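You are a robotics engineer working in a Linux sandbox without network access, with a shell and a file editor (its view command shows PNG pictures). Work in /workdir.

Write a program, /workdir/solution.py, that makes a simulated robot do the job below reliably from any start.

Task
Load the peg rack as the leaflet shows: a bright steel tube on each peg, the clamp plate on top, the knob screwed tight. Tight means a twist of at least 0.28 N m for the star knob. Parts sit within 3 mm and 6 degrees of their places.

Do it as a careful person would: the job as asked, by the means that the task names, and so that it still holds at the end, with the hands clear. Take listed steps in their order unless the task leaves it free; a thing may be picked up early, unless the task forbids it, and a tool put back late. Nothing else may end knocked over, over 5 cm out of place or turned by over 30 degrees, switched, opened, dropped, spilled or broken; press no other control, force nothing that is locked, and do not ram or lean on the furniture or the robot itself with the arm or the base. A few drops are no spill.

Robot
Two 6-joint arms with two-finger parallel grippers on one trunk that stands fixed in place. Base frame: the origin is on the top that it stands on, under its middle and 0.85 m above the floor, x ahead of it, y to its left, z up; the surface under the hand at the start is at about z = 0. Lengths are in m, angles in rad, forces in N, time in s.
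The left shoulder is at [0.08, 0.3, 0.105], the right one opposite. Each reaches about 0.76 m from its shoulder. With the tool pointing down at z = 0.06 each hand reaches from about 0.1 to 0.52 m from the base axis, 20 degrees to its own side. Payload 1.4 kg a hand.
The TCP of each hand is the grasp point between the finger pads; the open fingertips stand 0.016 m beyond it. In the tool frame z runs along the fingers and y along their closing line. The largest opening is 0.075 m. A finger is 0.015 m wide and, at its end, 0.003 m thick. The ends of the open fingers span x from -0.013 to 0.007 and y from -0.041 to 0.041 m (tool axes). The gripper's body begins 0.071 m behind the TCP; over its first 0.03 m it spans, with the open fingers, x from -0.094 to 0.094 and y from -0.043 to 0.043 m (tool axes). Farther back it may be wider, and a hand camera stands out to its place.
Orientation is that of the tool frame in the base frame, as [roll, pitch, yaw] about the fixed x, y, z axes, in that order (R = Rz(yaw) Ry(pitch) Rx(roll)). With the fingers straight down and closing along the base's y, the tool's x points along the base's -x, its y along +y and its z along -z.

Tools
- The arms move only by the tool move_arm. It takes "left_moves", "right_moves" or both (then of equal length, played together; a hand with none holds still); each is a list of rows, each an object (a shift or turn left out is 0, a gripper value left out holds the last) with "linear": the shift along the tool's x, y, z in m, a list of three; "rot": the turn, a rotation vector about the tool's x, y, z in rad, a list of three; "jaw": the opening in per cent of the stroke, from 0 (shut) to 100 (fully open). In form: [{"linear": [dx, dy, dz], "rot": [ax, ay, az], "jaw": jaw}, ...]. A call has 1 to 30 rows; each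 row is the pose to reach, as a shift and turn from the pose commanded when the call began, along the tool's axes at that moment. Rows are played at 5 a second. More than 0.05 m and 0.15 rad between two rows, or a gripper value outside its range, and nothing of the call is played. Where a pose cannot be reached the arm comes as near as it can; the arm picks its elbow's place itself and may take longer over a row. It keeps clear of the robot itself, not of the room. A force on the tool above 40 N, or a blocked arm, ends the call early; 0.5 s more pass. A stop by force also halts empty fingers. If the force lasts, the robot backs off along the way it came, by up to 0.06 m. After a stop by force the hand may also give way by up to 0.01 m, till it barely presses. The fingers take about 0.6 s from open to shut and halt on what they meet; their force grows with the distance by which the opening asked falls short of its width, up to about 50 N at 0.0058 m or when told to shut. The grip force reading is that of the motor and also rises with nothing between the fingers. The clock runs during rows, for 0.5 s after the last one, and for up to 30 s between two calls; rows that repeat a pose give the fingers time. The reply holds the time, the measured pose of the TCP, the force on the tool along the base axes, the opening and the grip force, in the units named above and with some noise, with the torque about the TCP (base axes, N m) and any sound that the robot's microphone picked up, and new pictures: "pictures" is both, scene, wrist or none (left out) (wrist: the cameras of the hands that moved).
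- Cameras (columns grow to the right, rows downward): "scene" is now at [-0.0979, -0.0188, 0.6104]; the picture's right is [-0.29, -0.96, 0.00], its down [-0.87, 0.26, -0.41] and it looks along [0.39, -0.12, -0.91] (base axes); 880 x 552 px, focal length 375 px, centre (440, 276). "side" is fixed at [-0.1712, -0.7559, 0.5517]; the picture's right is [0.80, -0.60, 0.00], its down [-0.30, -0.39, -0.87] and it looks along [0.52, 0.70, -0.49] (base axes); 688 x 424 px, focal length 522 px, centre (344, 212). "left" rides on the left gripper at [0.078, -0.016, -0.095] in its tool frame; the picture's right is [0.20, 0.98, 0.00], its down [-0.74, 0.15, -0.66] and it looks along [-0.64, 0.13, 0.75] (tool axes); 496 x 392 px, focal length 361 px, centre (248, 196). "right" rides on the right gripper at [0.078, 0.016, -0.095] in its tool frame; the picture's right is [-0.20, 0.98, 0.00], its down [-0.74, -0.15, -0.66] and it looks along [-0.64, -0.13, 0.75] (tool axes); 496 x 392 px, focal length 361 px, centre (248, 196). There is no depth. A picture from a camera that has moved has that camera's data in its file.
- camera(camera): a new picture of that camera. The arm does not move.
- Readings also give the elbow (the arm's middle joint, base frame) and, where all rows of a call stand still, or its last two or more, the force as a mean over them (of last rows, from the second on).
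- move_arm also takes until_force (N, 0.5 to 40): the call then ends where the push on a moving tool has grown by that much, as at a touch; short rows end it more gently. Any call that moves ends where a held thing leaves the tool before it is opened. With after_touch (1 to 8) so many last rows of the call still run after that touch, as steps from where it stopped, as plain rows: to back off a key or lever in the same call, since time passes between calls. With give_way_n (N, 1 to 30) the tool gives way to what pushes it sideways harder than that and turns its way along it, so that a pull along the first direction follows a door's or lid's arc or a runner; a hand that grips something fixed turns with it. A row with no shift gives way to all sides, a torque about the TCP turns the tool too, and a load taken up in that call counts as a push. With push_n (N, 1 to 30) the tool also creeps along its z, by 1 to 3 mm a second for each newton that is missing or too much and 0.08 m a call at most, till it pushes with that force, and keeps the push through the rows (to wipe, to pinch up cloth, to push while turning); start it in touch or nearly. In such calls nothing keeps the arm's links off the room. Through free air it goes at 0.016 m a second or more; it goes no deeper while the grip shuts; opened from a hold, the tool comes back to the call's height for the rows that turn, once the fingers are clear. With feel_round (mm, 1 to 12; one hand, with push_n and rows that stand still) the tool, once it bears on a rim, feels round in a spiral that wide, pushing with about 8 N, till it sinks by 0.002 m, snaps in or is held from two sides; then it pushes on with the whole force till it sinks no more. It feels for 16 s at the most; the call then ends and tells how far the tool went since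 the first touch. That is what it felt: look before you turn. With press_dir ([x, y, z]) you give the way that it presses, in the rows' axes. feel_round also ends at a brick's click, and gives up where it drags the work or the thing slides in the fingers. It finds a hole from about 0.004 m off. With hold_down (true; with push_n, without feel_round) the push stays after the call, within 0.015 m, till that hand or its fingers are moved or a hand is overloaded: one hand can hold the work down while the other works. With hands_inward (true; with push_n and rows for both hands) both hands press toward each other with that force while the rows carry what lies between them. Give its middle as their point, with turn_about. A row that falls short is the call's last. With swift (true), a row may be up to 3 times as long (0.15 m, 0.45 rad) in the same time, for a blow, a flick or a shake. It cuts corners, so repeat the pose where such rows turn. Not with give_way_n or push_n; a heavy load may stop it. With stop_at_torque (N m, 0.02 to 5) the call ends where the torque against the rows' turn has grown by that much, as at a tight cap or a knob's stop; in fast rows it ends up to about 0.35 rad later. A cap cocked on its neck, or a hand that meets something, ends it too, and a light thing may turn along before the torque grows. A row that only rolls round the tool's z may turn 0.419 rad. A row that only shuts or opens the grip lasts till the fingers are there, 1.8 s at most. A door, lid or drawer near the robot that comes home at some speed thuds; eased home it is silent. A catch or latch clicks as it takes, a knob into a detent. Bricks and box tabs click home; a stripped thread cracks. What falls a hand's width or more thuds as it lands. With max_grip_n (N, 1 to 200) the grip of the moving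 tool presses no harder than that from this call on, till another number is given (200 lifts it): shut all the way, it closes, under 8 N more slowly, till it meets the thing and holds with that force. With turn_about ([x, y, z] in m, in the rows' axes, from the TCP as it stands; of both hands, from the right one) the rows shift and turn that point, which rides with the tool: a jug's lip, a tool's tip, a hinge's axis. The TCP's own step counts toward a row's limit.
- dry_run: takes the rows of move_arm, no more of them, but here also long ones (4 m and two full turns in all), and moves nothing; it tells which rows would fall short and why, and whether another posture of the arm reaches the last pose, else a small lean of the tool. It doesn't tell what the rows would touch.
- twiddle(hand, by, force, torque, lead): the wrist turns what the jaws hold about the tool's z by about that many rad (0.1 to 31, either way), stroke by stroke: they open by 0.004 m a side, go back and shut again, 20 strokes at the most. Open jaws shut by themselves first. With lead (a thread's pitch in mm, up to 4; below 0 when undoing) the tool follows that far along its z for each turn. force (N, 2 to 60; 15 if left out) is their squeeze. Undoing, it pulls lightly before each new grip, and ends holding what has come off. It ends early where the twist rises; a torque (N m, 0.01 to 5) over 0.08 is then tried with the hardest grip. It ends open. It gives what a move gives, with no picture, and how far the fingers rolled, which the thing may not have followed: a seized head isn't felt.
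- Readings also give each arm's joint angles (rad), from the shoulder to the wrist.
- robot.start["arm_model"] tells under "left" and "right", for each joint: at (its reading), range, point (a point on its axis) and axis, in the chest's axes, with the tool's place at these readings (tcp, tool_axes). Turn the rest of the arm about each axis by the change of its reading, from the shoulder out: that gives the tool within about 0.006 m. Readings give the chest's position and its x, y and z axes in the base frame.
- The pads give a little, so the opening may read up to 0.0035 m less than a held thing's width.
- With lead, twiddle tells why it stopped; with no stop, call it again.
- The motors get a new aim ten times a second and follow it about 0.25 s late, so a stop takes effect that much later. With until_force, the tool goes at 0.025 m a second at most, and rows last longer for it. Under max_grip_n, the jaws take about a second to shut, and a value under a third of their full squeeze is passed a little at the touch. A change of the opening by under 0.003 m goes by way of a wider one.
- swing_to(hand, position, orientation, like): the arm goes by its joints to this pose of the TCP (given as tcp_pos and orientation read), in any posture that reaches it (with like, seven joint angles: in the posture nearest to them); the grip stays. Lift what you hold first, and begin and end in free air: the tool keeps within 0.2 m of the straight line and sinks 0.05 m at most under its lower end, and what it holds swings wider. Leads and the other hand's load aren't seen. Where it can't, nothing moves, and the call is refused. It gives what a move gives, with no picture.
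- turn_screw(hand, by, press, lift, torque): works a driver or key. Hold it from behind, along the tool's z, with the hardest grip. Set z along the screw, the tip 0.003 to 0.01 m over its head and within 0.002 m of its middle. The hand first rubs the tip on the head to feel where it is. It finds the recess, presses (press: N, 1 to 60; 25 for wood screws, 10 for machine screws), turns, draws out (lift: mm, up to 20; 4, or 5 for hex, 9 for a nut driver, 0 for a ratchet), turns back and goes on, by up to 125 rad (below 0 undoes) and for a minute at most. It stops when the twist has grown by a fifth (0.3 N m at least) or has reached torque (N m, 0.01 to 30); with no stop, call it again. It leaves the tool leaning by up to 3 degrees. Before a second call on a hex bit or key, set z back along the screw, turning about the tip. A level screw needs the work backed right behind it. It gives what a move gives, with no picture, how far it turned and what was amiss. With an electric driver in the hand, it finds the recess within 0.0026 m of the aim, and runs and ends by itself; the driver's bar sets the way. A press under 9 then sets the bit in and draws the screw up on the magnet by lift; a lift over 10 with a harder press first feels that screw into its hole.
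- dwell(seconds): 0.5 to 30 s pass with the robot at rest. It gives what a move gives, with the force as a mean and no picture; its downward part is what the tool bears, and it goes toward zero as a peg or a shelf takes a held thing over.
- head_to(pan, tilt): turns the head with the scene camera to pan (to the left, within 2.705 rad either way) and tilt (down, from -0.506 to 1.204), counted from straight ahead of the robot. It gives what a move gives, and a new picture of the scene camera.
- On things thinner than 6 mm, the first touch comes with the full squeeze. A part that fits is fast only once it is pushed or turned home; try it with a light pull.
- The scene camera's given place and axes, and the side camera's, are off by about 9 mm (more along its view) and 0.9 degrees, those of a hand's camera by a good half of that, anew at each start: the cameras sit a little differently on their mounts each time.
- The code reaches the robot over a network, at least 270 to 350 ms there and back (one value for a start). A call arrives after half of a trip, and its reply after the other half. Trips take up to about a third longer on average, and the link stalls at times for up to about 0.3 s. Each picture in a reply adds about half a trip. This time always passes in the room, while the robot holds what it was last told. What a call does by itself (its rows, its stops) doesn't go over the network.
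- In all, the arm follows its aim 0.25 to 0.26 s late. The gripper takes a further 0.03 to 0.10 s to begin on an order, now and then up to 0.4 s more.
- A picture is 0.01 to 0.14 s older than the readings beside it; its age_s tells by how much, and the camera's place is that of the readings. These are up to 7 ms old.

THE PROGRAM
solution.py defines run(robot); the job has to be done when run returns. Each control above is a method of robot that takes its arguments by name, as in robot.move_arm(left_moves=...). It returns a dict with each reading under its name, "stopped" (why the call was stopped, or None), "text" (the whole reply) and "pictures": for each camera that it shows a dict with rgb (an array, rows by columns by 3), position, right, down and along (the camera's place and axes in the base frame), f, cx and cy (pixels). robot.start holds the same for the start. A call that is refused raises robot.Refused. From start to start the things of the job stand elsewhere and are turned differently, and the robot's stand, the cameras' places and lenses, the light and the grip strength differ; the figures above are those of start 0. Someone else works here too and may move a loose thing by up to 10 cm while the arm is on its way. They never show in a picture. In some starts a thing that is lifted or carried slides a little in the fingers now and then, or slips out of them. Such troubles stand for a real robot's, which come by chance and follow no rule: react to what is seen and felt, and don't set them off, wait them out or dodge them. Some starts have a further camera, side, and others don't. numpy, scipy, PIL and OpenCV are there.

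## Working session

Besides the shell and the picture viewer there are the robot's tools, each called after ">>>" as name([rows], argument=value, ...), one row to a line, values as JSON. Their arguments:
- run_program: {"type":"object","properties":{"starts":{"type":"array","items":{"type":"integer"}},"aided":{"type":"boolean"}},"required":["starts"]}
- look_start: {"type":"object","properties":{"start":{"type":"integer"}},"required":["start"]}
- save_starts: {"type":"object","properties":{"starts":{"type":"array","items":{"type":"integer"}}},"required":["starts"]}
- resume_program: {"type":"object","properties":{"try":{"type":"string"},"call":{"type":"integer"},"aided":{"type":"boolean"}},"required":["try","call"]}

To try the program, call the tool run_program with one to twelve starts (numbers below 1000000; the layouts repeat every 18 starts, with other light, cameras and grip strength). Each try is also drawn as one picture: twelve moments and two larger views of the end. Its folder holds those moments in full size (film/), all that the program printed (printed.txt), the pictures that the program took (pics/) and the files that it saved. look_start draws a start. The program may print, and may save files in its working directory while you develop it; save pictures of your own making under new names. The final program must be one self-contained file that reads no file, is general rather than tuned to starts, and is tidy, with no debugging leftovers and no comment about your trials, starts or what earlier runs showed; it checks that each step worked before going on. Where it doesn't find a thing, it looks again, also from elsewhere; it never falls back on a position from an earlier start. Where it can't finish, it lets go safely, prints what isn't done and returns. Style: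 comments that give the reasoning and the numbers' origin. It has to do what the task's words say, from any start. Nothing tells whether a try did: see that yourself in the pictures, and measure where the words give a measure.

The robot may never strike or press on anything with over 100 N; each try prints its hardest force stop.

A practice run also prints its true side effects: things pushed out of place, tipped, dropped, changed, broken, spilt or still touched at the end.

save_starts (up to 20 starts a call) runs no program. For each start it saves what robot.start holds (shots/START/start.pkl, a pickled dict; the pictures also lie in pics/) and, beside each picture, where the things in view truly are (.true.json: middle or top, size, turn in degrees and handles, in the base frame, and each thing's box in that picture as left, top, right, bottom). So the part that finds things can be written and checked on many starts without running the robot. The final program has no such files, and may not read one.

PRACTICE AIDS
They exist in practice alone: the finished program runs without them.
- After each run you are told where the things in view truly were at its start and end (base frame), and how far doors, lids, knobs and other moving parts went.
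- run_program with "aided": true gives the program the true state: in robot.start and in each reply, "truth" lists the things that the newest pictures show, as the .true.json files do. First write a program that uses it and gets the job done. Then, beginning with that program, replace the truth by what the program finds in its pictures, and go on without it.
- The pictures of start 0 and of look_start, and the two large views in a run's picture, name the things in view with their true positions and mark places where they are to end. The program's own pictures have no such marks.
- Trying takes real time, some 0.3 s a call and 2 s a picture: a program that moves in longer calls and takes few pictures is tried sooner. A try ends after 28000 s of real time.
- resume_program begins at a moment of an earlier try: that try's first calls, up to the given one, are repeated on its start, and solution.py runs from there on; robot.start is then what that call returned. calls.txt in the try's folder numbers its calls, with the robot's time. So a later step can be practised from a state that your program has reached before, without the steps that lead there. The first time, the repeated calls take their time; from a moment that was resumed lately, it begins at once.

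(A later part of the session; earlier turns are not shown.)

>>> run_program(starts=[1809,1810,1804,1807,1811,1803,1817,1800,1806,1814,1802,1813])

```text
start 1809: the program ran to its end; ended at 1170 s after 431 calls; force stops 0; side effects: none; picture: runs/030_start1809/film.png
truly, at the start (base frame, m): bright tube middle [0.405, -0.211, 0.03], turned -23.0 degrees; bright tube middle [0.333, -0.074, 0.016], turned -177.0 degrees; bright tube middle [0.224, -0.077, 0.03], turned -28.0 degrees; bright tube middle [0.389, -0.391, 0.03], turned 19.0 degrees; bright tube middle [0.142, -0.184, 0.03], turned 40.0 degrees; bright tube middle [0.175, -0.275, 0.03], turned 149.0 degrees; clamp plate middle [0.165, -0.595, 0.026], turned 95.0 degrees; star knob middle [0.287, -0.77, 0.021], turned 8.0 degrees; teach pendant middle [0.379, 0.222, 0.101], turned -90.0 degrees; black cylinder middle [0.509, -0.376, 0.059], turned -53.0 degrees; loose front film margin middle [0.283, 0.211, 0.072], turned to 0.1 degrees (shut -100.0, open 100.0); black cylinder middle [0.46, -0.43, 0.059], turned -16.0 degrees; black cylinder middle [0.563, -0.322, 0.059], turned -90.0 degrees; red fixture board middle [0.478, 0.194, 0.072], turned -88.0 degrees; emergency stop button middle [0.287, 0.136, 0.145], slid to 0.0 (shut 0.0, open 0.005); loose back film margin middle [0.423, 0.101, 0.169], turned to -0.0 degrees (shut -100.0, open 100.0)
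truly, at the end (base frame, m): bright tube middle [0.317, -0.406, 0.052], turned -63.0 degrees; bright tube middle [0.317, -0.455, 0.052], turned 74.0 degrees; bright tube middle [0.274, -0.48, 0.052], turned -116.0 degrees; bright tube middle [0.274, -0.38, 0.052], turned -1.0 degrees; bright tube middle [0.231, -0.405, 0.052], turned -1.0 degrees; bright tube middle [0.23, -0.455, 0.052], turned 50.0 degrees; clamp plate middle [0.274, -0.43, 0.091], turned 149.0 degrees; star knob middle [0.274, -0.43, 0.126], turned 137.0 degrees
truly, parts that move: loose front film margin turns from -100 (shut) to 100 (open) degrees: 0.1 at the start, 0.1 to 0.1 on the way, 0.1 at the end; emergency stop button slides from 0 (shut) to 5 (open) mm: 0 at the start, 0 to 0 on the way, 0 at the end; loose back film margin turns from -100 (shut) to 100 (open) degrees: -0 at the start, -0 to -0 on the way, -0 at the end
Setback: the tube is not as it was seen
Setback: the star knob cannot be gripped as it lies
The rack is loaded and the knob is tight.

start 1810: the program ran to its end; ended at 1130 s after 446 calls; force stops 0; side effects: none; picture: runs/030_start1810/film.png
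truly, at the start (base frame, m): bright tube middle [0.218, -0.094, 0.03], turned 84.0 degrees; bright tube middle [0.281, -0.563, 0.042], turned 13.0 degrees; bright tube middle [0.162, -0.145, 0.03], turned -62.0 degrees; bright tube middle [0.407, -0.318, 0.016], turned -91.0 degrees; bright tube middle [0.396, -0.146, 0.016], turned -7.0 degrees; bright tube middle [0.416, -0.192, 0.03], turned 132.0 degrees; clamp plate middle [0.168, -0.605, 0.027], turned -175.0 degrees; star knob middle [0.298, -0.776, 0.016], turned 101.0 degrees; teach pendant middle [0.379, 0.222, 0.101], turned -90.0 degrees; black cylinder middle [0.509, -0.376, 0.059], turned -53.0 degrees; loose front film margin middle [0.283, 0.211, 0.072], turned to 0.1 degrees (shut -100.0, open 100.0); black cylinder middle [0.46, -0.43, 0.059], turned -16.0 degrees; red fixture board middle [0.478, 0.194, 0.072], turned -88.0 degrees; black cylinder middle [0.563, -0.322, 0.059], turned -90.0 degrees; emergency stop button middle [0.287, 0.136, 0.145], slid to 0.0 (shut 0.0, open 0.005); loose back film margin middle [0.423, 0.101, 0.169], turned to -0.0 degrees (shut -100.0, open 100.0)
truly, at the end (base frame, m): bright tube middle [0.229, -0.455, 0.052], turned -50.0 degrees; bright tube middle [0.273, -0.48, 0.052], turned -69.0 degrees; bright tube middle [0.274, -0.38, 0.052], turned -133.0 degrees; bright tube middle [0.23, -0.405, 0.052], turned 63.0 degrees; bright tube middle [0.316, -0.456, 0.052], turned 48.0 degrees; bright tube middle [0.317, -0.406, 0.052], turned 92.0 degrees; clamp plate middle [0.273, -0.43, 0.091], turned -150.0 degrees; star knob middle [0.274, -0.43, 0.126], turned 88.0 degrees
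truly, parts that move: loose front film margin turns from -100 (shut) to 100 (open) degrees: 0.1 at the start, 0.1 to 0.1 on the way, 0.1 at the end; emergency stop button slides from 0 (shut) to 5 (open) mm: 0 at the start, 0 to 0 on the way, 0 at the end; loose back film margin turns from -100 (shut) to 100 (open) degrees: -0 at the start, -0 to -0 on the way, -0 at the end; control box main switch turns from 0 (shut) to 90 (open) degrees: 0 at the start, 0 to 0 on the way, 0 at the end
Setback: the tube is not as it was seen
The rack is loaded and the knob is tight.

start 1804: the program ran to its end; ended at 1191 s after 449 calls; force stops 0; side effects: none; picture: runs/030_start1804/film.png
truly, at the start (base frame, m): bright tube middle [0.387, 0.138, 0.03], turned -143.0 degrees; bright tube middle [0.136, -0.158, 0.03], turned 171.0 degrees; bright tube middle [0.38, 0.241, 0.03], turned 115.0 degrees; bright tube middle [0.146, 0.053, 0.016], turned 97.0 degrees; bright tube middle [0.397, -0.054, 0.03], turned 17.0 degrees; bright tube middle [0.33, 0.047, 0.042], turned -89.0 degrees; clamp plate middle [0.328, -0.384, 0.026], turned -90.0 degrees; star knob middle [0.178, -0.387, 0.019], turned 42.0 degrees; black cylinder middle [0.461, -0.186, 0.059], turned 58.0 degrees; black cylinder middle [0.41, -0.133, 0.059], turned 21.0 degrees; black cylinder middle [0.512, -0.131, 0.059], turned 95.0 degrees; wooden dowel middle [0.323, 0.49, 0.049], turned -55.0 degrees; emergency stop button middle [0.287, 0.486, 0.145], slid to 0.0 (shut 0.0, open 0.005); black cylinder middle [0.46, -0.08, 0.059], turned -16.0 degrees; peg rack middle [0.275, -0.08, 0.069], turned -90.0 degrees; teach pendant middle [0.379, 0.572, 0.101], turned -90.0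 degrees
truly, at the end (base frame, m): bright tube middle [0.231, -0.054, 0.052], turned 178.0 degrees; bright tube middle [0.231, -0.105, 0.052], turned 155.0 degrees; bright tube middle [0.318, -0.055, 0.052], turned 137.0 degrees; bright tube middle [0.274, -0.13, 0.052], turned 21.0 degrees; bright tube middle [0.318, -0.106, 0.052], turned -100.0 degrees; bright tube middle [0.275, -0.03, 0.052], turned -100.0 degrees; clamp plate middle [0.274, -0.08, 0.091], turned -90.0 degrees; star knob middle [0.275, -0.08, 0.126], turned 153.0 degrees
truly, parts that move: emergency stop button slides from 0 (shut) to 5 (open) mm: 0 at the start, 0 to 0 on the way, 0 at the end; loose back film margin turns from -100 (shut) to 100 (open) degrees: -0 at the start, -0 to -0 on the way, -0 at the end; loose front film margin turns from -100 (shut) to 100 (open) degrees: 0.1 at the start, 0.1 to 0.1 on the way, 0.1 at the end
Setback: the left arm was stopped: stopped in row 20 (left hand): the held thing left the tool; the commanded pose is now the measured one
The rack is loaded and the knob is tight.

start 1807: the program ran to its end; ended at 1260 s after 476 calls; force stops 0; side effects: none; picture: runs/030_start1807/film.png
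truly, at the start (base frame, m): bright tube middle [0.354, 0.161, 0.016], turned -87.0 degrees; bright tube middle [0.265, 0.313, 0.042], turned 8.0 degrees; bright tube middle [0.301, 0.377, 0.03], turned -32.0 degrees; bright tube middle [0.108, -0.105, 0.03], turned -49.0 degrees; bright tube middle [0.112, 0.155, 0.016], turned 101.0 degrees; bright tube middle [0.101, 0.092, 0.03], turned -114.0 degrees; clamp plate middle [0.225, -0.15, 0.031], turned -70.0 degrees; star knob middle [0.182, -0.33, 0.016], turned 72.0 degrees; black cylinder middle [0.513, 0.128, 0.059], turned -90.0 degrees; black cylinder middle [0.411, -0.086, 0.059], turned 58.0 degrees; black cylinder middle [0.459, 0.074, 0.059], turned -53.0 degrees; bath rack leaflet middle [0.646, -0.218, 0.133], turned -93.0 degrees; black cylinder middle [0.36, -0.033, 0.059], turned 21.0 degrees; black cylinder middle [0.462, -0.031, 0.059], turned 95.0 degrees; black cylinder middle [0.41, 0.02, 0.059], turned -16.0 degrees; wooden dowel middle [0.273, 0.59, 0.049], turned -55.0 degrees
truly, at the end (base frame, m): bright tube middle [0.267, -0.006, 0.052], turned -4.0 degrees; bright tube middle [0.224, 0.069, 0.052], turned -39.0 degrees; bright tube middle [0.181, 0.045, 0.052], turned 157.0 degrees; bright tube middle [0.224, -0.03, 0.052], turned -82.0 degrees; bright tube middle [0.267, 0.044, 0.052], turned -171.0 degrees; bright tube middle [0.181, -0.005, 0.052], turned -112.0 degrees; clamp plate middle [0.224, 0.019, 0.091], turned -31.0 degrees; star knob middle [0.225, 0.02, 0.126], turned 168.0 degrees
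truly, parts that move: loose back film margin turns from -100 (shut) to 100 (open) degrees: -0 at the start, -0 to -0 on the way, -0 at the end; emergency stop button slides from 0 (shut) to 5 (open) mm: 0 at the start, 0 to 0 on the way, 0 at the end; loose front film margin turns from -100 (shut) to 100 (open) degrees: 0.1 at the start, 0.1 to 0.1 on the way, 0.1 at the end
Setback: the right arm was stopped: stopped in row 12 (right hand): the held thing left the tool; the commanded pose is now the measured one
Setback: the tube is not seen on the rack
Setback: the left arm was stopped: stopped in row 13 (left hand): the held thing left the tool; the commanded pose is now the measured one
Setback: the tube slipped out
Setback: the left arm was stopped: stopped in row 9 (left hand): the held thing left the tool; the commanded pose is now the measured one
The rack is loaded and the knob is tight.

start 1811: the program ran to its end; ended at 1124 s after 426 calls; force stops 0; side effects: none; picture: runs/030_start1811/film.png
truly, at the start (base frame, m): bright tube middle [0.403, 0.071, 0.03], turned 7.0 degrees; bright tube middle [0.167, 0.306, 0.016], turned 43.0 degrees; bright tube middle [0.142, 0.217, 0.03], turned 28.0 degrees; bright tube middle [0.295, 0.333, 0.016], turned 4.0 degrees; bright tube middle [0.407, 0.265, 0.03], turned -66.0 degrees; bright tube middle [0.167, 0.127, 0.03], turned 158.0 degrees; clamp plate middle [0.312, -0.199, 0.031], turned -178.0 degrees; star knob middle [0.166, -0.095, 0.016], turned 173.0 degrees; black cylinder middle [0.461, -0.136, 0.059], turned 58.0 degrees; black cylinder middle [0.41, -0.083, 0.059], turned 21.0 degrees; black cylinder middle [0.512, -0.081, 0.059], turned 95.0 degrees; wooden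 dowel middle [0.323, 0.54, 0.049], turned -55.0 degrees; emergency stop button middle [0.287, 0.536, 0.145], slid to 0.0 (shut 0.0, open 0.005); black cylinder middle [0.563, 0.078, 0.059], turned -90.0 degrees; black cylinder middle [0.46, -0.03, 0.059], turned -16.0 degrees; black cylinder middle [0.509, 0.024, 0.059], turned -53.0 degrees
truly, at the end (base frame, m): bright tube middle [0.317, -0.006, 0.052], turned -11.0 degrees; bright tube middle [0.317, -0.056, 0.052], turned 148.0 degrees; bright tube middle [0.275, 0.02, 0.052], turned 28.0 degrees; bright tube middle [0.273, -0.08, 0.052], turned -50.0 degrees; bright tube middle [0.231, -0.005, 0.052], turned -127.0 degrees; bright tube middle [0.23, -0.055, 0.052], turned 157.0 degrees; clamp plate middle [0.274, -0.03, 0.091], turned -151.0 degrees; star knob middle [0.274, -0.03, 0.126], turned 74.0 degrees
truly, parts that move: emergency stop button slides from 0 (shut) to 5 (open) mm: 0 at the start, 0 to 0 on the way, 0 at the end; loose back film margin turns from -100 (shut) to 100 (open) degrees: -0 at the start, -0 to -0 on the way, -0 at the end; loose front film margin turns from -100 (shut) to 100 (open) degrees: 0.1 at the start, 0.1 to 0.1 on the way, 0.1 at the end; control box main switch turns from 0 (shut) to 90 (open) degrees: 0 at the start, 0 to 0 on the way, 0 at the end
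Setback: the tube is not as it was seen
Setback: the tube is not as it was seen
The rack is loaded and the knob is tight.

start 1803: the program ran to its end; ended at 1059 s after 403 calls; force stops 0; side effects: none; picture: runs/030_start1803/film.png
truly, at the start (base frame, m): bright tube middle [0.136, 0.185, 0.016], turned -92.0 degrees; bright tube middle [0.191, 0.327, 0.016], turned 14.0 degrees; bright tube middle [0.284, 0.188, 0.042], turned -152.0 degrees; bright tube middle [0.401, 0.205, 0.03], turned -139.0 degrees; bright tube middle [0.153, 0.117, 0.03], turned 20.0 degrees; bright tube middle [0.389, 0.145, 0.03], turned 4.0 degrees; clamp plate middle [0.318, -0.203, 0.031], turned 177.0 degrees; star knob middle [0.186, -0.358, 0.016], turned 135.0 degrees; black cylinder middle [0.461, -0.136, 0.059], turned 58.0 degrees; black cylinder middle [0.41, -0.083, 0.059], turned 21.0 degrees; black cylinder middle [0.512, -0.081, 0.059], turned 95.0 degrees; emergency stop button middle [0.287, 0.536, 0.145], slid to 0.0 (shut 0.0, open 0.005); black cylinder middle [0.563, 0.078, 0.059], turned -90.0 degrees; black cylinder middle [0.46, -0.03, 0.059], turned -16.0 degrees; black cylinder middle [0.509, 0.024, 0.059], turned -53.0 degrees; peg rack middle [0.275, -0.03, 0.069], turned -90.0 degrees
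truly, at the end (base frame, m): bright tube middle [0.274, -0.079, 0.052], turned -73.0 degrees; bright tube middle [0.317, -0.055, 0.052], turned -89.0 degrees; bright tube middle [0.318, -0.005, 0.052], turned -173.0 degrees; bright tube middle [0.231, -0.055, 0.052], turned 170.0 degrees; bright tube middle [0.232, -0.005, 0.052], turned -21.0 degrees; bright tube middle [0.274, 0.02, 0.052], turned -27.0 degrees; clamp plate middle [0.274, -0.029, 0.091], turned -150.0 degrees; star knob middle [0.275, -0.03, 0.126], turned -146.0 degrees
truly, parts that move: emergency stop button slides from 0 (shut) to 5 (open) mm: 0 at the start, 0 to 0 on the way, 0 at the end; loose back film margin turns from -100 (shut) to 100 (open) degrees: -0 at the start, -0 to -0 on the way, -0 at the end; control box main switch turns from 0 (shut) to 90 (open) degrees: 0 at the start, 0 to 0 on the way, 0 at the end; loose front film margin turns from -100 (shut) to 100 (open) degrees: 0.1 at the start, 0.1 to 0.1 on the way, 0.1 at the end
Setback: the tube is not as it was seen
The rack is loaded and the knob is tight.

start 1817: the program ran to its end; ended at 1035 s after 406 calls; force stops 0; side effects: none; picture: runs/030_start1817/film.png
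truly, at the start (base frame, m): bright tube middle [0.177, 0.183, 0.03], turned 25.0 degrees; bright tube middle [0.389, 0.137, 0.03], turned -50.0 degrees; bright tube middle [0.406, 0.206, 0.03], turned 116.0 degrees; bright tube middle [0.166, 0.032, 0.03], turned -64.0 degrees; bright tube middle [0.261, 0.32, 0.016], turned -1.0 degrees; bright tube middle [0.149, 0.105, 0.016], turned 87.0 degrees; clamp plate middle [0.275, -0.2, 0.031], turned -70.0 degrees; star knob middle [0.307, -0.327, 0.028], turned -164.0 degrees; black cylinder middle [0.461, -0.136, 0.059], turned 58.0 degrees; black cylinder middle [0.41, -0.083, 0.059], turned 21.0 degrees; black cylinder middle [0.512, -0.081, 0.059], turned 95.0 degrees; emergency stop button middle [0.287, 0.536, 0.145], slid to 0.0 (shut 0.0, open 0.005); black cylinder middle [0.563, 0.078, 0.059], turned -90.0 degrees; black cylinder middle [0.46, -0.03, 0.059], turned -16.0 degrees; black cylinder middle [0.509, 0.024, 0.059], turned -53.0 degrees; peg rack middle [0.275, -0.03, 0.069], turned -90.0 degrees
truly, at the end (base frame, m): bright tube middle [0.317, -0.006, 0.052], turned 15.0 degrees; bright tube middle [0.274, 0.02, 0.052], turned -82.0 degrees; bright tube middle [0.23, -0.055, 0.052], turned 66.0 degrees; bright tube middle [0.231, -0.006, 0.052], turned -73.0 degrees; bright tube middle [0.317, -0.056, 0.052], turned 144.0 degrees; bright tube middle [0.274, -0.081, 0.052], turned 47.0 degrees; clamp plate middle [0.274, -0.031, 0.091], turned -30.0 degrees; star knob middle [0.274, -0.031, 0.126], turned -119.0 degrees
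truly, parts that move: emergency stop button slides from 0 (shut) to 5 (open) mm: 0 at the start, 0 to 0 on the way, 0 at the end; loose back film margin turns from -100 (shut) to 100 (open) degrees: -0 at the start, -0 to -0 on the way, -0 at the end; loose front film margin turns from -100 (shut) to 100 (open) degrees: 0.1 at the start, 0.1 to 0.1 on the way, 0.1 at the end
The rack is loaded and the knob is tight.

start 1800: the program ran to its end; ended at 995 s after 396 calls; force stops 0; side effects: none; picture: runs/030_start1800/film.png
truly, at the start (base frame, m): bright tube middle [0.406, 0.294, 0.016], turned 98.0 degrees; bright tube middle [0.349, 0.134, 0.042], turned 24.0 degrees; bright tube middle [0.404, 0.192, 0.03], turned -31.0 degrees; bright tube middle [0.136, -0.126, 0.03], turned -39.0 degrees; bright tube middle [0.253, 0.265, 0.042], turned -19.0 degrees; bright tube middle [0.173, 0.014, 0.03], turned -85.0 degrees; clamp plate middle [0.275, -0.2, 0.031], turned -70.0 degrees; star knob middle [0.163, -0.373, 0.016], turned 125.0 degrees; black cylinder middle [0.461, -0.136, 0.059], turned 58.0 degrees; black cylinder middle [0.41, -0.083, 0.059], turned 21.0 degrees; black cylinder middle [0.512, -0.081, 0.059], turned 95.0 degrees; emergency stop button middle [0.287, 0.536, 0.145], slid to 0.0 (shut 0.0, open 0.005); black cylinder middle [0.563, 0.078, 0.059], turned -90.0 degrees; black cylinder middle [0.46, -0.03, 0.059], turned -16.0 degrees; black cylinder middle [0.509, 0.024, 0.059], turned -53.0 degrees; bath rack leaflet middle [0.707, -0.264, 0.133], turned -92.0 degrees
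truly, at the end (base frame, m): bright tube middle [0.318, -0.056, 0.052], turned -107.0 degrees; bright tube middle [0.275, 0.02, 0.052], turned 3.0 degrees; bright tube middle [0.231, -0.054, 0.052], turned -83.0 degrees; bright tube middle [0.274, -0.081, 0.052], turned -61.0 degrees; bright tube middle [0.319, -0.005, 0.052], turned -61.0 degrees; bright tube middle [0.232, -0.006, 0.052], turned -98.0 degrees; clamp plate middle [0.274, -0.03, 0.091], turned -31.0 degrees; star knob middle [0.275, -0.03, 0.126], turned -108.0 degrees
truly, parts that move: emergency stop button slides from 0 (shut) to 5 (open) mm: 0 at the start, 0 to 0 on the way, 0 at the end; loose back film margin turns from -100 (shut) to 100 (open) degrees: -0 at the start, -0 to -0 on the way, -0 at the end; loose front film margin turns from -100 (shut) to 100 (open) degrees: 0.1 at the start, 0.1 to 0.1 on the way, 0.1 at the end
The rack is loaded and the knob is tight.

start 1806: the program ran to its end; ended at 993 s after 395 calls; force stops 0; side effects: none; picture: runs/030_start1806/film.png
truly, at the start (base frame, m): bright tube middle [0.201, 0.509, 0.03], turned -89.0 degrees; bright tube middle [0.151, 0.458, 0.03], turned -58.0 degrees; bright tube middle [0.383, 0.242, 0.03], turned -112.0 degrees; bright tube middle [0.324, 0.358, 0.042], turned 62.0 degrees; bright tube middle [0.287, 0.538, 0.03], turned 158.0 degrees; bright tube middle [0.309, 0.445, 0.042], turned -134.0 degrees; clamp plate middle [0.164, -0.002, 0.026], turned 130.0 degrees; star knob middle [0.209, -0.183, 0.016], turned -3.0 degrees; black cylinder middle [0.509, 0.224, 0.059], turned -53.0 degrees; black cylinder middle [0.46, 0.17, 0.059], turned -16.0 degrees; black cylinder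 middle [0.563, 0.278, 0.059], turned -90.0 degrees; black cylinder middle [0.41, 0.117, 0.059], turned 21.0 degrees; peg rack middle [0.275, 0.17, 0.069], turned -90.0 degrees; green kit board middle [0.275, 0.17, 0.006], turned -90.0 degrees; black cylinder middle [0.512, 0.119, 0.059], turned 95.0 degrees; black cylinder middle [0.461, 0.064, 0.059], turned 58.0 degrees
truly, at the end (base frame, m): bright tube middle [0.273, 0.12, 0.052], turned 108.0 degrees; bright tube middle [0.23, 0.195, 0.052], turned -148.0 degrees; bright tube middle [0.317, 0.195, 0.052], turned -122.0 degrees; bright tube middle [0.273, 0.22, 0.052], turned 32.0 degrees; bright tube middle [0.317, 0.145, 0.052], turned -53.0 degrees; bright tube middle [0.23, 0.146, 0.052], turned 157.0 degrees; clamp plate middle [0.273, 0.17, 0.091], turned -150.0 degrees; star knob middle [0.274, 0.17, 0.126], turned 50.0 degrees
truly, parts that move: loose back film margin turns from -100 (shut) to 100 (open) degrees: -0 at the start, -0 to -0 on the way, -0 at the end; emergency stop button slides from 0 (shut) to 5 (open) mm: 0 at the start, 0 to 0 on the way, 0 at the end; loose front film margin turns from -100 (shut) to 100 (open) degrees: 0.1 at the start, 0.1 to 0.1 on the way, 0.1 at the end
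Setback: the tube is not as it was seen
The rack is loaded and the knob is tight.

start 1814: the program ran to its end; ended at 961 s after 366 calls; force stops 0; side effects: none; picture: runs/030_start1814/film.png
truly, at the start (base frame, m): bright tube middle [0.161, 0.185, 0.042], turned 16.0 degrees; bright tube middle [0.363, 0.209, 0.03], turned -57.0 degrees; bright tube middle [0.128, 0.176, 0.03], turned 161.0 degrees; bright tube middle [0.27, 0.439, 0.016], turned 179.0 degrees; bright tube middle [0.175, 0.406, 0.03], turned -100.0 degrees; bright tube middle [0.302, 0.315, 0.042], turned 2.0 degrees; clamp plate middle [0.278, -0.239, 0.026], turned 87.0 degrees; star knob middle [0.111, -0.106, 0.016], turned 10.0 degrees; black cylinder middle [0.513, 0.178, 0.059], turned -90.0 degrees; black cylinder middle [0.459, 0.124, 0.059], turned -53.0 degrees; black cylinder middle [0.41, 0.07, 0.059], turned -16.0 degrees; black cylinder middle [0.411, -0.036, 0.059], turned 58.0 degrees; black cylinder middle [0.36, 0.017, 0.059], turned 21.0 degrees; black cylinder middle [0.462, 0.019, 0.059], turned 95.0 degrees; peg rack middle [0.225, 0.07, 0.069], turned -90.0 degrees; green kit board middle [0.225, 0.07, 0.006], turned -90.0 degrees
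truly, at the end (base frame, m): bright tube middle [0.181, 0.095, 0.052], turned -15.0 degrees; bright tube middle [0.268, 0.094, 0.052], turned -89.0 degrees; bright tube middle [0.224, 0.02, 0.052], turned 80.0 degrees; bright tube middle [0.225, 0.12, 0.052], turned -180.0 degrees; bright tube middle [0.267, 0.044, 0.052], turned -175.0 degrees; bright tube middle [0.181, 0.045, 0.052], turned -68.0 degrees; clamp plate middle [0.225, 0.069, 0.091], turned 150.0 degrees; star knob middle [0.225, 0.07, 0.126], turned 28.0 degrees
truly, parts that move: loose back film margin turns from -100 (shut) to 100 (open) degrees: -0 at the start, -0 to -0 on the way, -0 at the end; emergency stop button slides from 0 (shut) to 5 (open) mm: 0 at the start, 0 to 0 on the way, 0 at the end; loose front film margin turns from -100 (shut) to 100 (open) degrees: 0.1 at the start, 0.1 to 0.1 on the way, 0.1 at the end
The rack is loaded and the knob is tight.

start 1802: the program ran to its end; ended at 1079 s after 415 calls; force stops 0; side effects: none; picture: runs/030_start1802/film.png
truly, at the start (base frame, m): bright tube middle [0.357, 0.02, 0.016], turned 92.0 degrees; bright tube middle [0.325, 0.161, 0.03], turned 47.0 degrees; bright tube middle [0.263, 0.021, 0.042], turned 66.0 degrees; bright tube middle [0.25, 0.237, 0.03], turned 39.0 degrees; bright tube middle [0.175, -0.017, 0.042], turned 134.0 degrees; bright tube middle [0.128, 0.053, 0.03], turned -16.0 degrees; clamp plate middle [0.262, -0.292, 0.031], turned 6.0 degrees; star knob middle [0.232, -0.413, 0.028], turned 12.0 degrees; black cylinder middle [0.411, -0.236, 0.059], turned 58.0 degrees; black cylinder middle [0.36, -0.183, 0.059], turned 21.0 degrees; black cylinder middle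 [0.462, -0.181, 0.059], turned 95.0 degrees; black cylinder middle [0.41, -0.13, 0.059], turned -16.0 degrees; peg rack middle [0.225, -0.13, 0.069], turned -90.0 degrees; green kit board middle [0.225, -0.13, 0.006], turned -90.0 degrees; red fixture board middle [0.428, 0.494, 0.072], turned -88.0 degrees; teach pendant middle [0.329, 0.522, 0.101], turned -90.0 degrees
truly, at the end (base frame, m): bright tube middle [0.267, -0.155, 0.052], turned 65.0 degrees; bright tube middle [0.18, -0.155, 0.052], turned -44.0 degrees; bright tube middle [0.267, -0.106, 0.052], turned 125.0 degrees; bright tube middle [0.223, -0.18, 0.052], turned -18.0 degrees; bright tube middle [0.224, -0.081, 0.052], turned 115.0 degrees; bright tube middle [0.18, -0.105, 0.052], turned -37.0 degrees; clamp plate middle [0.223, -0.131, 0.091], turned 29.0 degrees; star knob middle [0.224, -0.13, 0.126], turned 79.0 degrees; loose back film margin middle [0.373, 0.401, 0.169], turned to -0.0 degrees (shut -100.0, open 100.0)
truly, parts that move: emergency stop button slides from 0 (shut) to 5 (open) mm: 0 at the start, 0 to 0 on the way, 0 at the end; loose back film margin turns from -100 (shut) to 100 (open) degrees: -0 at the start, -0 to -0 on the way, -0 at the end; loose front film margin turns from -100 (shut) to 100 (open) degrees: 0.1 at the start, 0.1 to 0.1 on the way, 0.1 at the end
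Setback: no clear way for the left arm
The rack is loaded and the knob is tight.

start 1813: the program ran to its end; ended at 1121 s after 413 calls; force stops 0; side effects: none; picture: runs/030_start1813/film.png
truly, at the start (base frame, m): bright tube middle [0.373, 0.134, 0.03], turned 149.0 degrees; bright tube middle [0.163, -0.271, 0.03], turned -56.0 degrees; bright tube middle [0.416, 0.004, 0.03], turned 12.0 degrees; bright tube middle [0.151, 0.019, 0.016], turned 93.0 degrees; bright tube middle [0.208, 0.228, 0.03], turned -3.0 degrees; bright tube middle [0.299, 0.231, 0.03], turned -177.0 degrees; clamp plate middle [0.328, -0.375, 0.031], turned 150.0 degrees; star knob middle [0.142, -0.134, 0.016], turned 46.0 degrees; black cylinder middle [0.461, -0.236, 0.059], turned 58.0 degrees; loose back film margin middle [0.423, 0.401, 0.169], turned to -0.0 degrees (shut -100.0, open 100.0); black cylinder middle [0.41, -0.183, 0.059], turned 21.0 degrees; black cylinder middle [0.512, -0.181, 0.059], turned 95.0 degrees; wooden dowel middle [0.323, 0.44, 0.049], turned -55.0 degrees; emergency stop button middle [0.287, 0.436, 0.145], slid to 0.0 (shut 0.0, open 0.005); black cylinder middle [0.46, -0.13, 0.059], turned -16.0 degrees; teach pendant middle [0.379, 0.522, 0.101], turned -90.0 degrees
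truly, at the end (base frame, m): bright tube middle [0.274, -0.08, 0.052], turned 120.0 degrees; bright tube middle [0.273, -0.181, 0.052], turned 143.0 degrees; bright tube middle [0.318, -0.106, 0.052], turned 2.0 degrees; bright tube middle [0.317, -0.157, 0.052], turned -120.0 degrees; bright tube middle [0.23, -0.155, 0.052], turned -31.0 degrees; bright tube middle [0.23, -0.105, 0.052], turned 14.0 degrees; clamp plate middle [0.273, -0.131, 0.091], turned -151.0 degrees; star knob middle [0.274, -0.131, 0.126], turned -22.0 degrees
truly, parts that move: loose back film margin turns from -100 (shut) to 100 (open) degrees: -0 at the start, -0 to -0 on the way, -0 at the end; emergency stop button slides from 0 (shut) to 5 (open) mm: 0 at the start, 0 to 0 on the way, 0 at the end; loose front film margin turns from -100 (shut) to 100 (open) degrees: 0.1 at the start, 0.1 to 0.1 on the way, 0.1 at the end; control box main switch turns from 0 (shut) to 90 (open) degrees: 0 at the start, 0 to 0 on the way, 0 at the end
The rack is loaded and the knob is tight.
```

```bash
cd /workdir; mkdir -p good; cp solution.py good/solution_030.py; cp -r src good/src_030; ls runs/030_start1807 runs/030_start1807/film; tail -12 runs/030_start1807/calls.txt | cut -c1-300
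```

```text
runs/030_start1807:
calls.txt
film
film.png
pics
printed.txt
solution.py

runs/030_start1807/film:
00_0s.png
01_48s.png
02_100s.png
03_164s.png
04_248s.png
05_356s.png
06_514s.png
07_626s.png
08_733s.png
09_845s.png
10_1050s.png
11_1260s.png
465 1236.7 s move_arm
466 1238.4 s move_arm
467 1240.0 s move_arm
468 1241.7 s move_arm
469 1243.3 s move_arm
470 1244.9 s move_arm
471 1246.1 s move_arm
472 1247.4 s move_arm
473 1249.0 s move_arm
474 1251.1 s move_arm
475 1258.4 s move_arm
476 1259.5 s move_arm
```

View /workdir/runs/030_start1807/film.png

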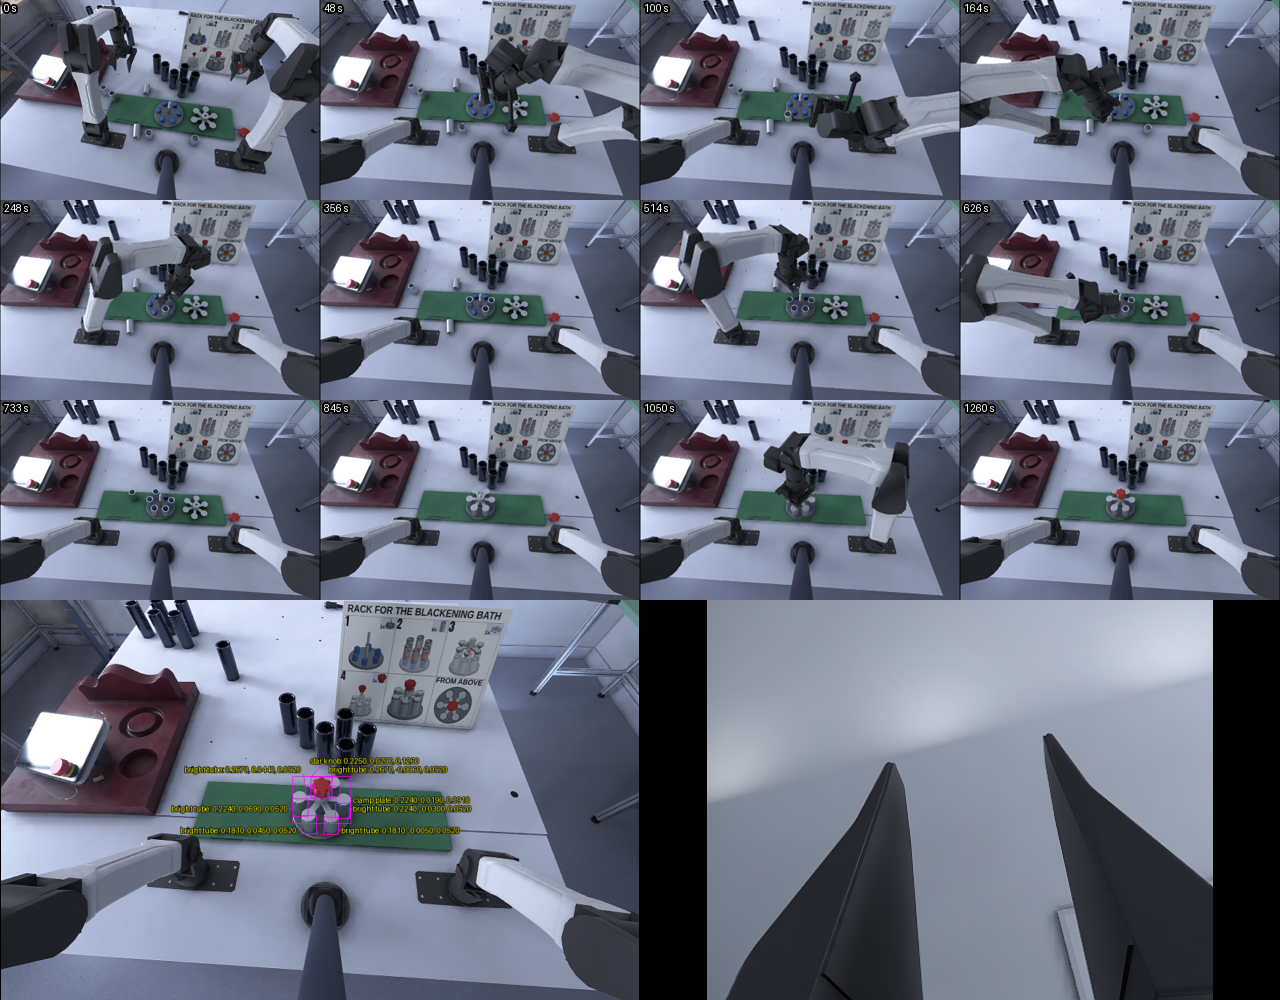

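```bash
cd /workdir; ls -la runs/029_start*/shots.pkl runs/029_start*/trail.pkl runs/028_start*/shots.pkl 2>&1| awk '{print $5,$9}' | column -c 200; cat dev/drops.py; cat dev/h.py; nproc; free -g | head -2
```

```text
import pickle,glob,numpy as np,sys,re
RK=[(.275,-.03),(.275,-.13),(.225,-.13),(.275,-.03),(.275,-.08),(.275,-.03),(.275,.17),(.225,.02),(.275,-.03),(.275,-.43),(.275,-.43),(.275,-.03),(.275,-.13),(.275,-.13),(.225,.07),(.275,-.08),(.275,-.03),(.275,-.03)]
for d in sorted(glob.glob('runs/'+sys.argv[1]+'_*')):
    try:T=pickle.load(open(d+'/trail.pkl','rb'))
    except IOError: continue
    rk=np.array([*RK[int(d.split('start')[1])%18],0]);L=open(d+'/log.txt').read().split('\n')
    calls=[int(l.split()[0])-1 for l in L if ' DROP ' in l or 'REPLY' in l and 'left the tool' in l]
    for i in calls:
        n,kw,r=T[i];h='left' if 'left_moves' in kw else 'right';p=np.array(r[h+'_tcp_pos'])
        g=max(k for k in range(i) if T[k][1].get(h+'_moves') and T[k][1][h+'_moves'][0].get('jaw')==0)
        b=next((T[k][2]['truth'] for k in range(g,-1,-1) if T[k][0]=='head_to' and T[k][2].get('truth')),[])
        a=next((T[k][2]['truth'] for k in range(i,len(T)) if T[k][0]=='head_to' and T[k][2].get('truth')),[])
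        new=[(t['name'][-4:],*((np.array(t['centre'])-rk)*1000).round().astype(int).tolist(),t['tilt']) for t in a if not any(np.linalg.norm(np.array(t['centre'])-u['centre'])<.004 for u in b) and t['name'][-4:] in('tube','late','knob')]
        print(d[5:8],d[14:],i+1,'REAL' if 'left the tool' in r['text'] else 'test','dt %.0f'%(r['time_s']-T[g][2]['time_s']),((p-rk)*1000).round().astype(int),new)
# harness for the shots of real runs
import sys,time,glob,pickle,os
os.chdir('/tmp');exec(open('/workdir/solution.py').read());log=lambda *a:None;shot=lambda *a,**k:None
sys.path.insert(0,'/workdir/dev');from mont import mont
KK={k.name:k for k in (TUBE,PLATE,KNOB,RACK)};KN={'bright tube':TUBE,'clamp plate':PLATE,'star knob':KNOB}
RK=[(.275,-.03),(.275,-.13),(.225,-.13),(.275,-.03),(.275,-.08),(.275,-.03),(.275,.17),(.225,.02),(.275,-.03),(.275,-.43),(.275,-.43),(.275,-.03),(.275,-.13),(.275,-.13),(.225,.07),(.275,-.08),(.275,-.03),(.275,-.03)]
def shots(d):
    S=pickle.load(open(d+'/shots.pkl','rb'));rack=next(s['extra'][3][0][1] for s in S if s['name']=='sight');st=int(d.split('start')[1])
    for s in S: s.update(run=d.split('/')[-1],rack=rack,off=np.r_[rack[:2,3]-RK[st%18],0],st=st)
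    return S
def wview(s):
    mount,gap,q,thing,board=s['extra'];a=Arm.__new__(Arm);a.hand='x';a.reply={'pictures':{'x':s['pic']}};a.gap=gap;a.q=q;a.mount_known=True;a.mount=lambda:mount;a.camera=lambda:s['pose']
    j=Job.__new__(Job);j.bench=b=Bench();b.board=board;b.rack=Thing(RACK,s['rack']);t=Thing(KK[thing[0]],thing[1].copy());b.loose=[t];return j,a,t
class R: pass
def hjob(S,call):
    "the job at the survey with this call number"
    s=next(s for s in S if s['name']=='survey' and s['call']==call);r=R();r.start=pickle.load(open(f'/workdir/shots/{s["st"]%18}/start.pkl','rb'));j=Job(r);b=j.bench
    b.board=next(s['extra'][4] for s in S if s['name']=='again');b.rack=Thing(RACK,s['rack']);v=View(s['pic']);v.pose=s['pose']
    for a in j.arms:a.q=a.aim=PARK.copy();a.mask(v)
    b.mounted=[Thing(KN[t['name']],shift(*(t['centre']+s['off']))) for t in s['truth'] if t['name'] in KN and norm((t['centre']+s['off']-b.rack.place)[:2])<.06 and t['centre'][2]>.048]
    robot=~v.free;f=f'/tmp/loose_{s["run"]}_{call}.pkl'
    try: b.loose=[Thing(KK[n],T) for n,T in pickle.load(open(f,'rb'))]
    except IOError: b.loose=b.look_over(v);pickle.dump([(t.kind.name,t.T) for t in b.loose],open(f,'wb'))
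    b.map_clutter(v,robot);return j,v,s
def play(j,least=1.2):
    b=j.bench
    while b.missing(KNOB):
        t=time.time();slots=j.open_slots();kind=slots[0].kind;things=b.parts(kind)
        if not things: b.mounted.append(Thing(kind,slots[0].T));continue
        p=choose(b,j.arms,things,slots)
        if p is None: print("NO PLAN",things[0].place,things[0].T[:3,2].round(1));b.mounted.append(Thing(kind,slots[0].T));b.loose.remove(things[0]);continue
        if not p.slot.on_rack or p.cost>least: print(' ',kind.name[:4],p.arm.hand[0],p.thing.place,p.thing.T[:3,2].round(1),'->' if p.slot.on_rack else 'SPARE',*((p.slot.T[:3,3].round(2),p.slot.T[:3,2].round(1)) if not p.slot.on_rack else ''),p.info,round(time.time()-t,1))
        b.loose.remove(p.thing);(b.mounted if p.slot.on_rack else b.loose).append(Thing(kind,p.slot.T))
def draw(v,things,k=3,box=None):
    im=cv2.resize(np.clip(v.image[...,::-1],0,255).astype(np.uint8),None,fx=k,fy=k,interpolation=cv2.INTER_CUBIC);e=v.edges([t.shape for t in things],[inv(v.pose)@t.T for t in things])
    for p,n in zip(e.pixels,e.normals):
        a=((p+.5)*k-.5).round().astype(int);cv2.circle(im,tuple(a.tolist()),1,(0,255,255),-1);cv2.line(im,tuple(a.tolist()),tuple((a+n*6).round().astype(int).tolist()),(255,0,0),1)
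    if box: c=(v.project(things[0].place[None])[0]*k).astype(int);im=np.pad(im,((box,box),(box,box),(0,0)))[c[1]:c[1]+2*box,c[0]:c[0]+2*box]
    return im
2
               total        used        free      shared  buff/cache   available
Mem:               3           0           3           0           0           3bash: column: command not found
```

```bash
cd /workdir; ls -la runs/029_start*/*.pkl 2>&1| awk '{printf "%s:%d ",$9,$5/1e6}' | sed 's/runs\/029_start//g'; echo; ls runs/*/shots.pkl | wc -l; python3 dev/drops.py 029 | cut -c1-170; echo; for r in 02[2-8]; do python3 dev/drops.py $r | grep REAL | cut -c1-170; done
```

```text
102/trail.pkl:5 103/trail.pkl:2 104/trail.pkl:2 105/trail.pkl:1 106/trail.pkl:4 90/trail.pkl:6 91/trail.pkl:1 92/trail.pkl:5 95/trail.pkl:4 98/trail.pkl:5 99/trail.pkl:1 
18
029 102 22 test dt 14 [ 11  51 106] [('tube', 1, 50, 52, 0)]
029 102 115 REAL dt 5 [-82 266 120] [('tube', -38, 353, 16, 90)]
029 102 115 REAL dt 5 [-82 266 120] [('tube', -38, 353, 16, 90)]
029 102 213 test dt 9 [ 47 -26 116] [('tube', 24, -22, 63, 143)]
029 103 49 test dt 4 [-67 342 105] [('tube', -38, 373, 16, 90)]
029 103 63 test dt 8 [  3 183 122] [('tube', 18, 200, 42, 0)]
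029 103 80 test dt 15 [-41  25 104] [('tube', -44, 25, 52, 0)]
029 104 22 test dt 12 [ 45  24 103] [('tube', 43, 26, 52, 0)]
029 104 130 test dt 7 [134 186 183] [('tube', 271, 145, 16, 90)]
029 105 19 test dt 9 [-45  20 110] [('tube', -204, 115, 16, 90)]
029 105 51 test dt 6 [  0  48 145] [('tube', -29, 92, 33, 100)]
029 105 76 test dt 15 [-30  37 107] [('tube', -43, 25, 52, 0)]
029 105 349 test dt 6 [  7 -18 188] [('knob', 57, -87, 33, 90)]
029 106 19 test dt 12 [-44 -31 103] [('tube', -98, -4, 24, 108)]
029 106 92 test dt 12 [ 38  20 107] [('tube', 47, 31, 66, 15)]
029 106 114 test dt 7 [-43  53 162] [('tube', -28, 87, 42, 0)]
029 90 18 test dt 4 [-84  39 118] [('tube', -117, 0, 16, 90)]
029 90 56 test dt 6 [ 39  52 206] [('tube', 120, 106, 16, 90)]
029 90 100 test dt 11 [ 44  27 103] [('tube', 44, 25, 52, 0)]
029 90 301 test dt 10 [  1  -6 168] [('late', -9, -15, 126, 45)]
029 91 49 test dt 10 [  1 -43 131] [('tube', 0, -50, 52, 0)]
029 91 73 test dt 5 [ 89 145 124] [('tube', 123, 218, 30, 0)]
029 91 176 test dt 15 [ 41 -18 112] [('tube', 43, -25, 52, 180)]
029 91 197 test dt 11 [ -1   9 162] [('late', 0, 0, 91, 0)]
029 91 226 test dt 8 [  38 -142   87] [('knob', 139, -135, 19, 60)]
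029 92 22 test dt 8 [  5  54 117] [('tube', -23, 32, 56, 55)]
029 92 73 test dt 12 [-47  20 106] [('tube', -607, -190, -834, 90), ('tube', -19, 13, 38, 90)]
029 92 102 test dt 15 [-48  16 106] [('tube', -61, 28, 64, 35)]
029 95 17 test dt 6 [-52  40 147] [('tube', -43, 25, 52, 0)]
029 95 42 test dt 6 [-40 -30 137] [('tube', -138, 0, 16, 90)]
029 95 78 test dt 7 [-39  -3 139] [('tube', -132, -59, 16, 90)]
029 95 254 test dt 13 [ -7  13 159] [('late', 5, 0, 129, 37)]
029 95 274 test dt 9 [  7 -36 167] [('knob', 93, -42, 23, 99)]
029 98 62 test dt 8 [-35  -9 144] [('tube', -43, -26, 52, 0)]
029 98 102 test dt 6 [-36  46 193] [('tube', -293, 211, 16, 90)]
029 99 65 test dt 7 [ -1  49 148] [('tube', 18, 129, 28, 90)]
029 99 145 test dt 13 [ -3 248  72] [('tube', -5, 241, 42, 180)]
029 99 160 test dt 6 [ 57  65 177] [('tube', 492, 282, 16, 90), ('tube', 55, 88, 28, 90)]

023 0 44 REAL dt 3 [ 73 166 103] []
024 21 64 REAL dt 5 [-21  90 161] [('tube', -128, 125, 16, 90)]
024 21 102 REAL dt 22 [ -2 143 101] [('tube', 23, 135, 42, 0)]
024 21 193 REAL dt 5 [-38 164  72] [('tube', -74, 221, 28, 91)]
026 37 145 REAL dt 3 [ -9 147 104] [('tube', 0, 135, 42, 180)]
026 39 166 REAL dt 10 [ -5 141  97] [('tube', 13, 177, 42, 180)]
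026 46 19 REAL dt 5 [  3 -43 147] [('tube', 10, -104, 42, 0)]
026 46 160 REAL dt 4 [ 43  76 166] [('tube', -6, 165, 42, 0)]
026 46 196 REAL dt 6 [  9 214  70] [('tube', 48, 196, 28, 90)]
028 63 74 REAL dt 5 [ -4  54 145] [('tube', -46, 118, 42, 0)]
028 69 47 REAL dt 3 [-123  196   97] [('tube', -134, 157, 16, 90)]
```

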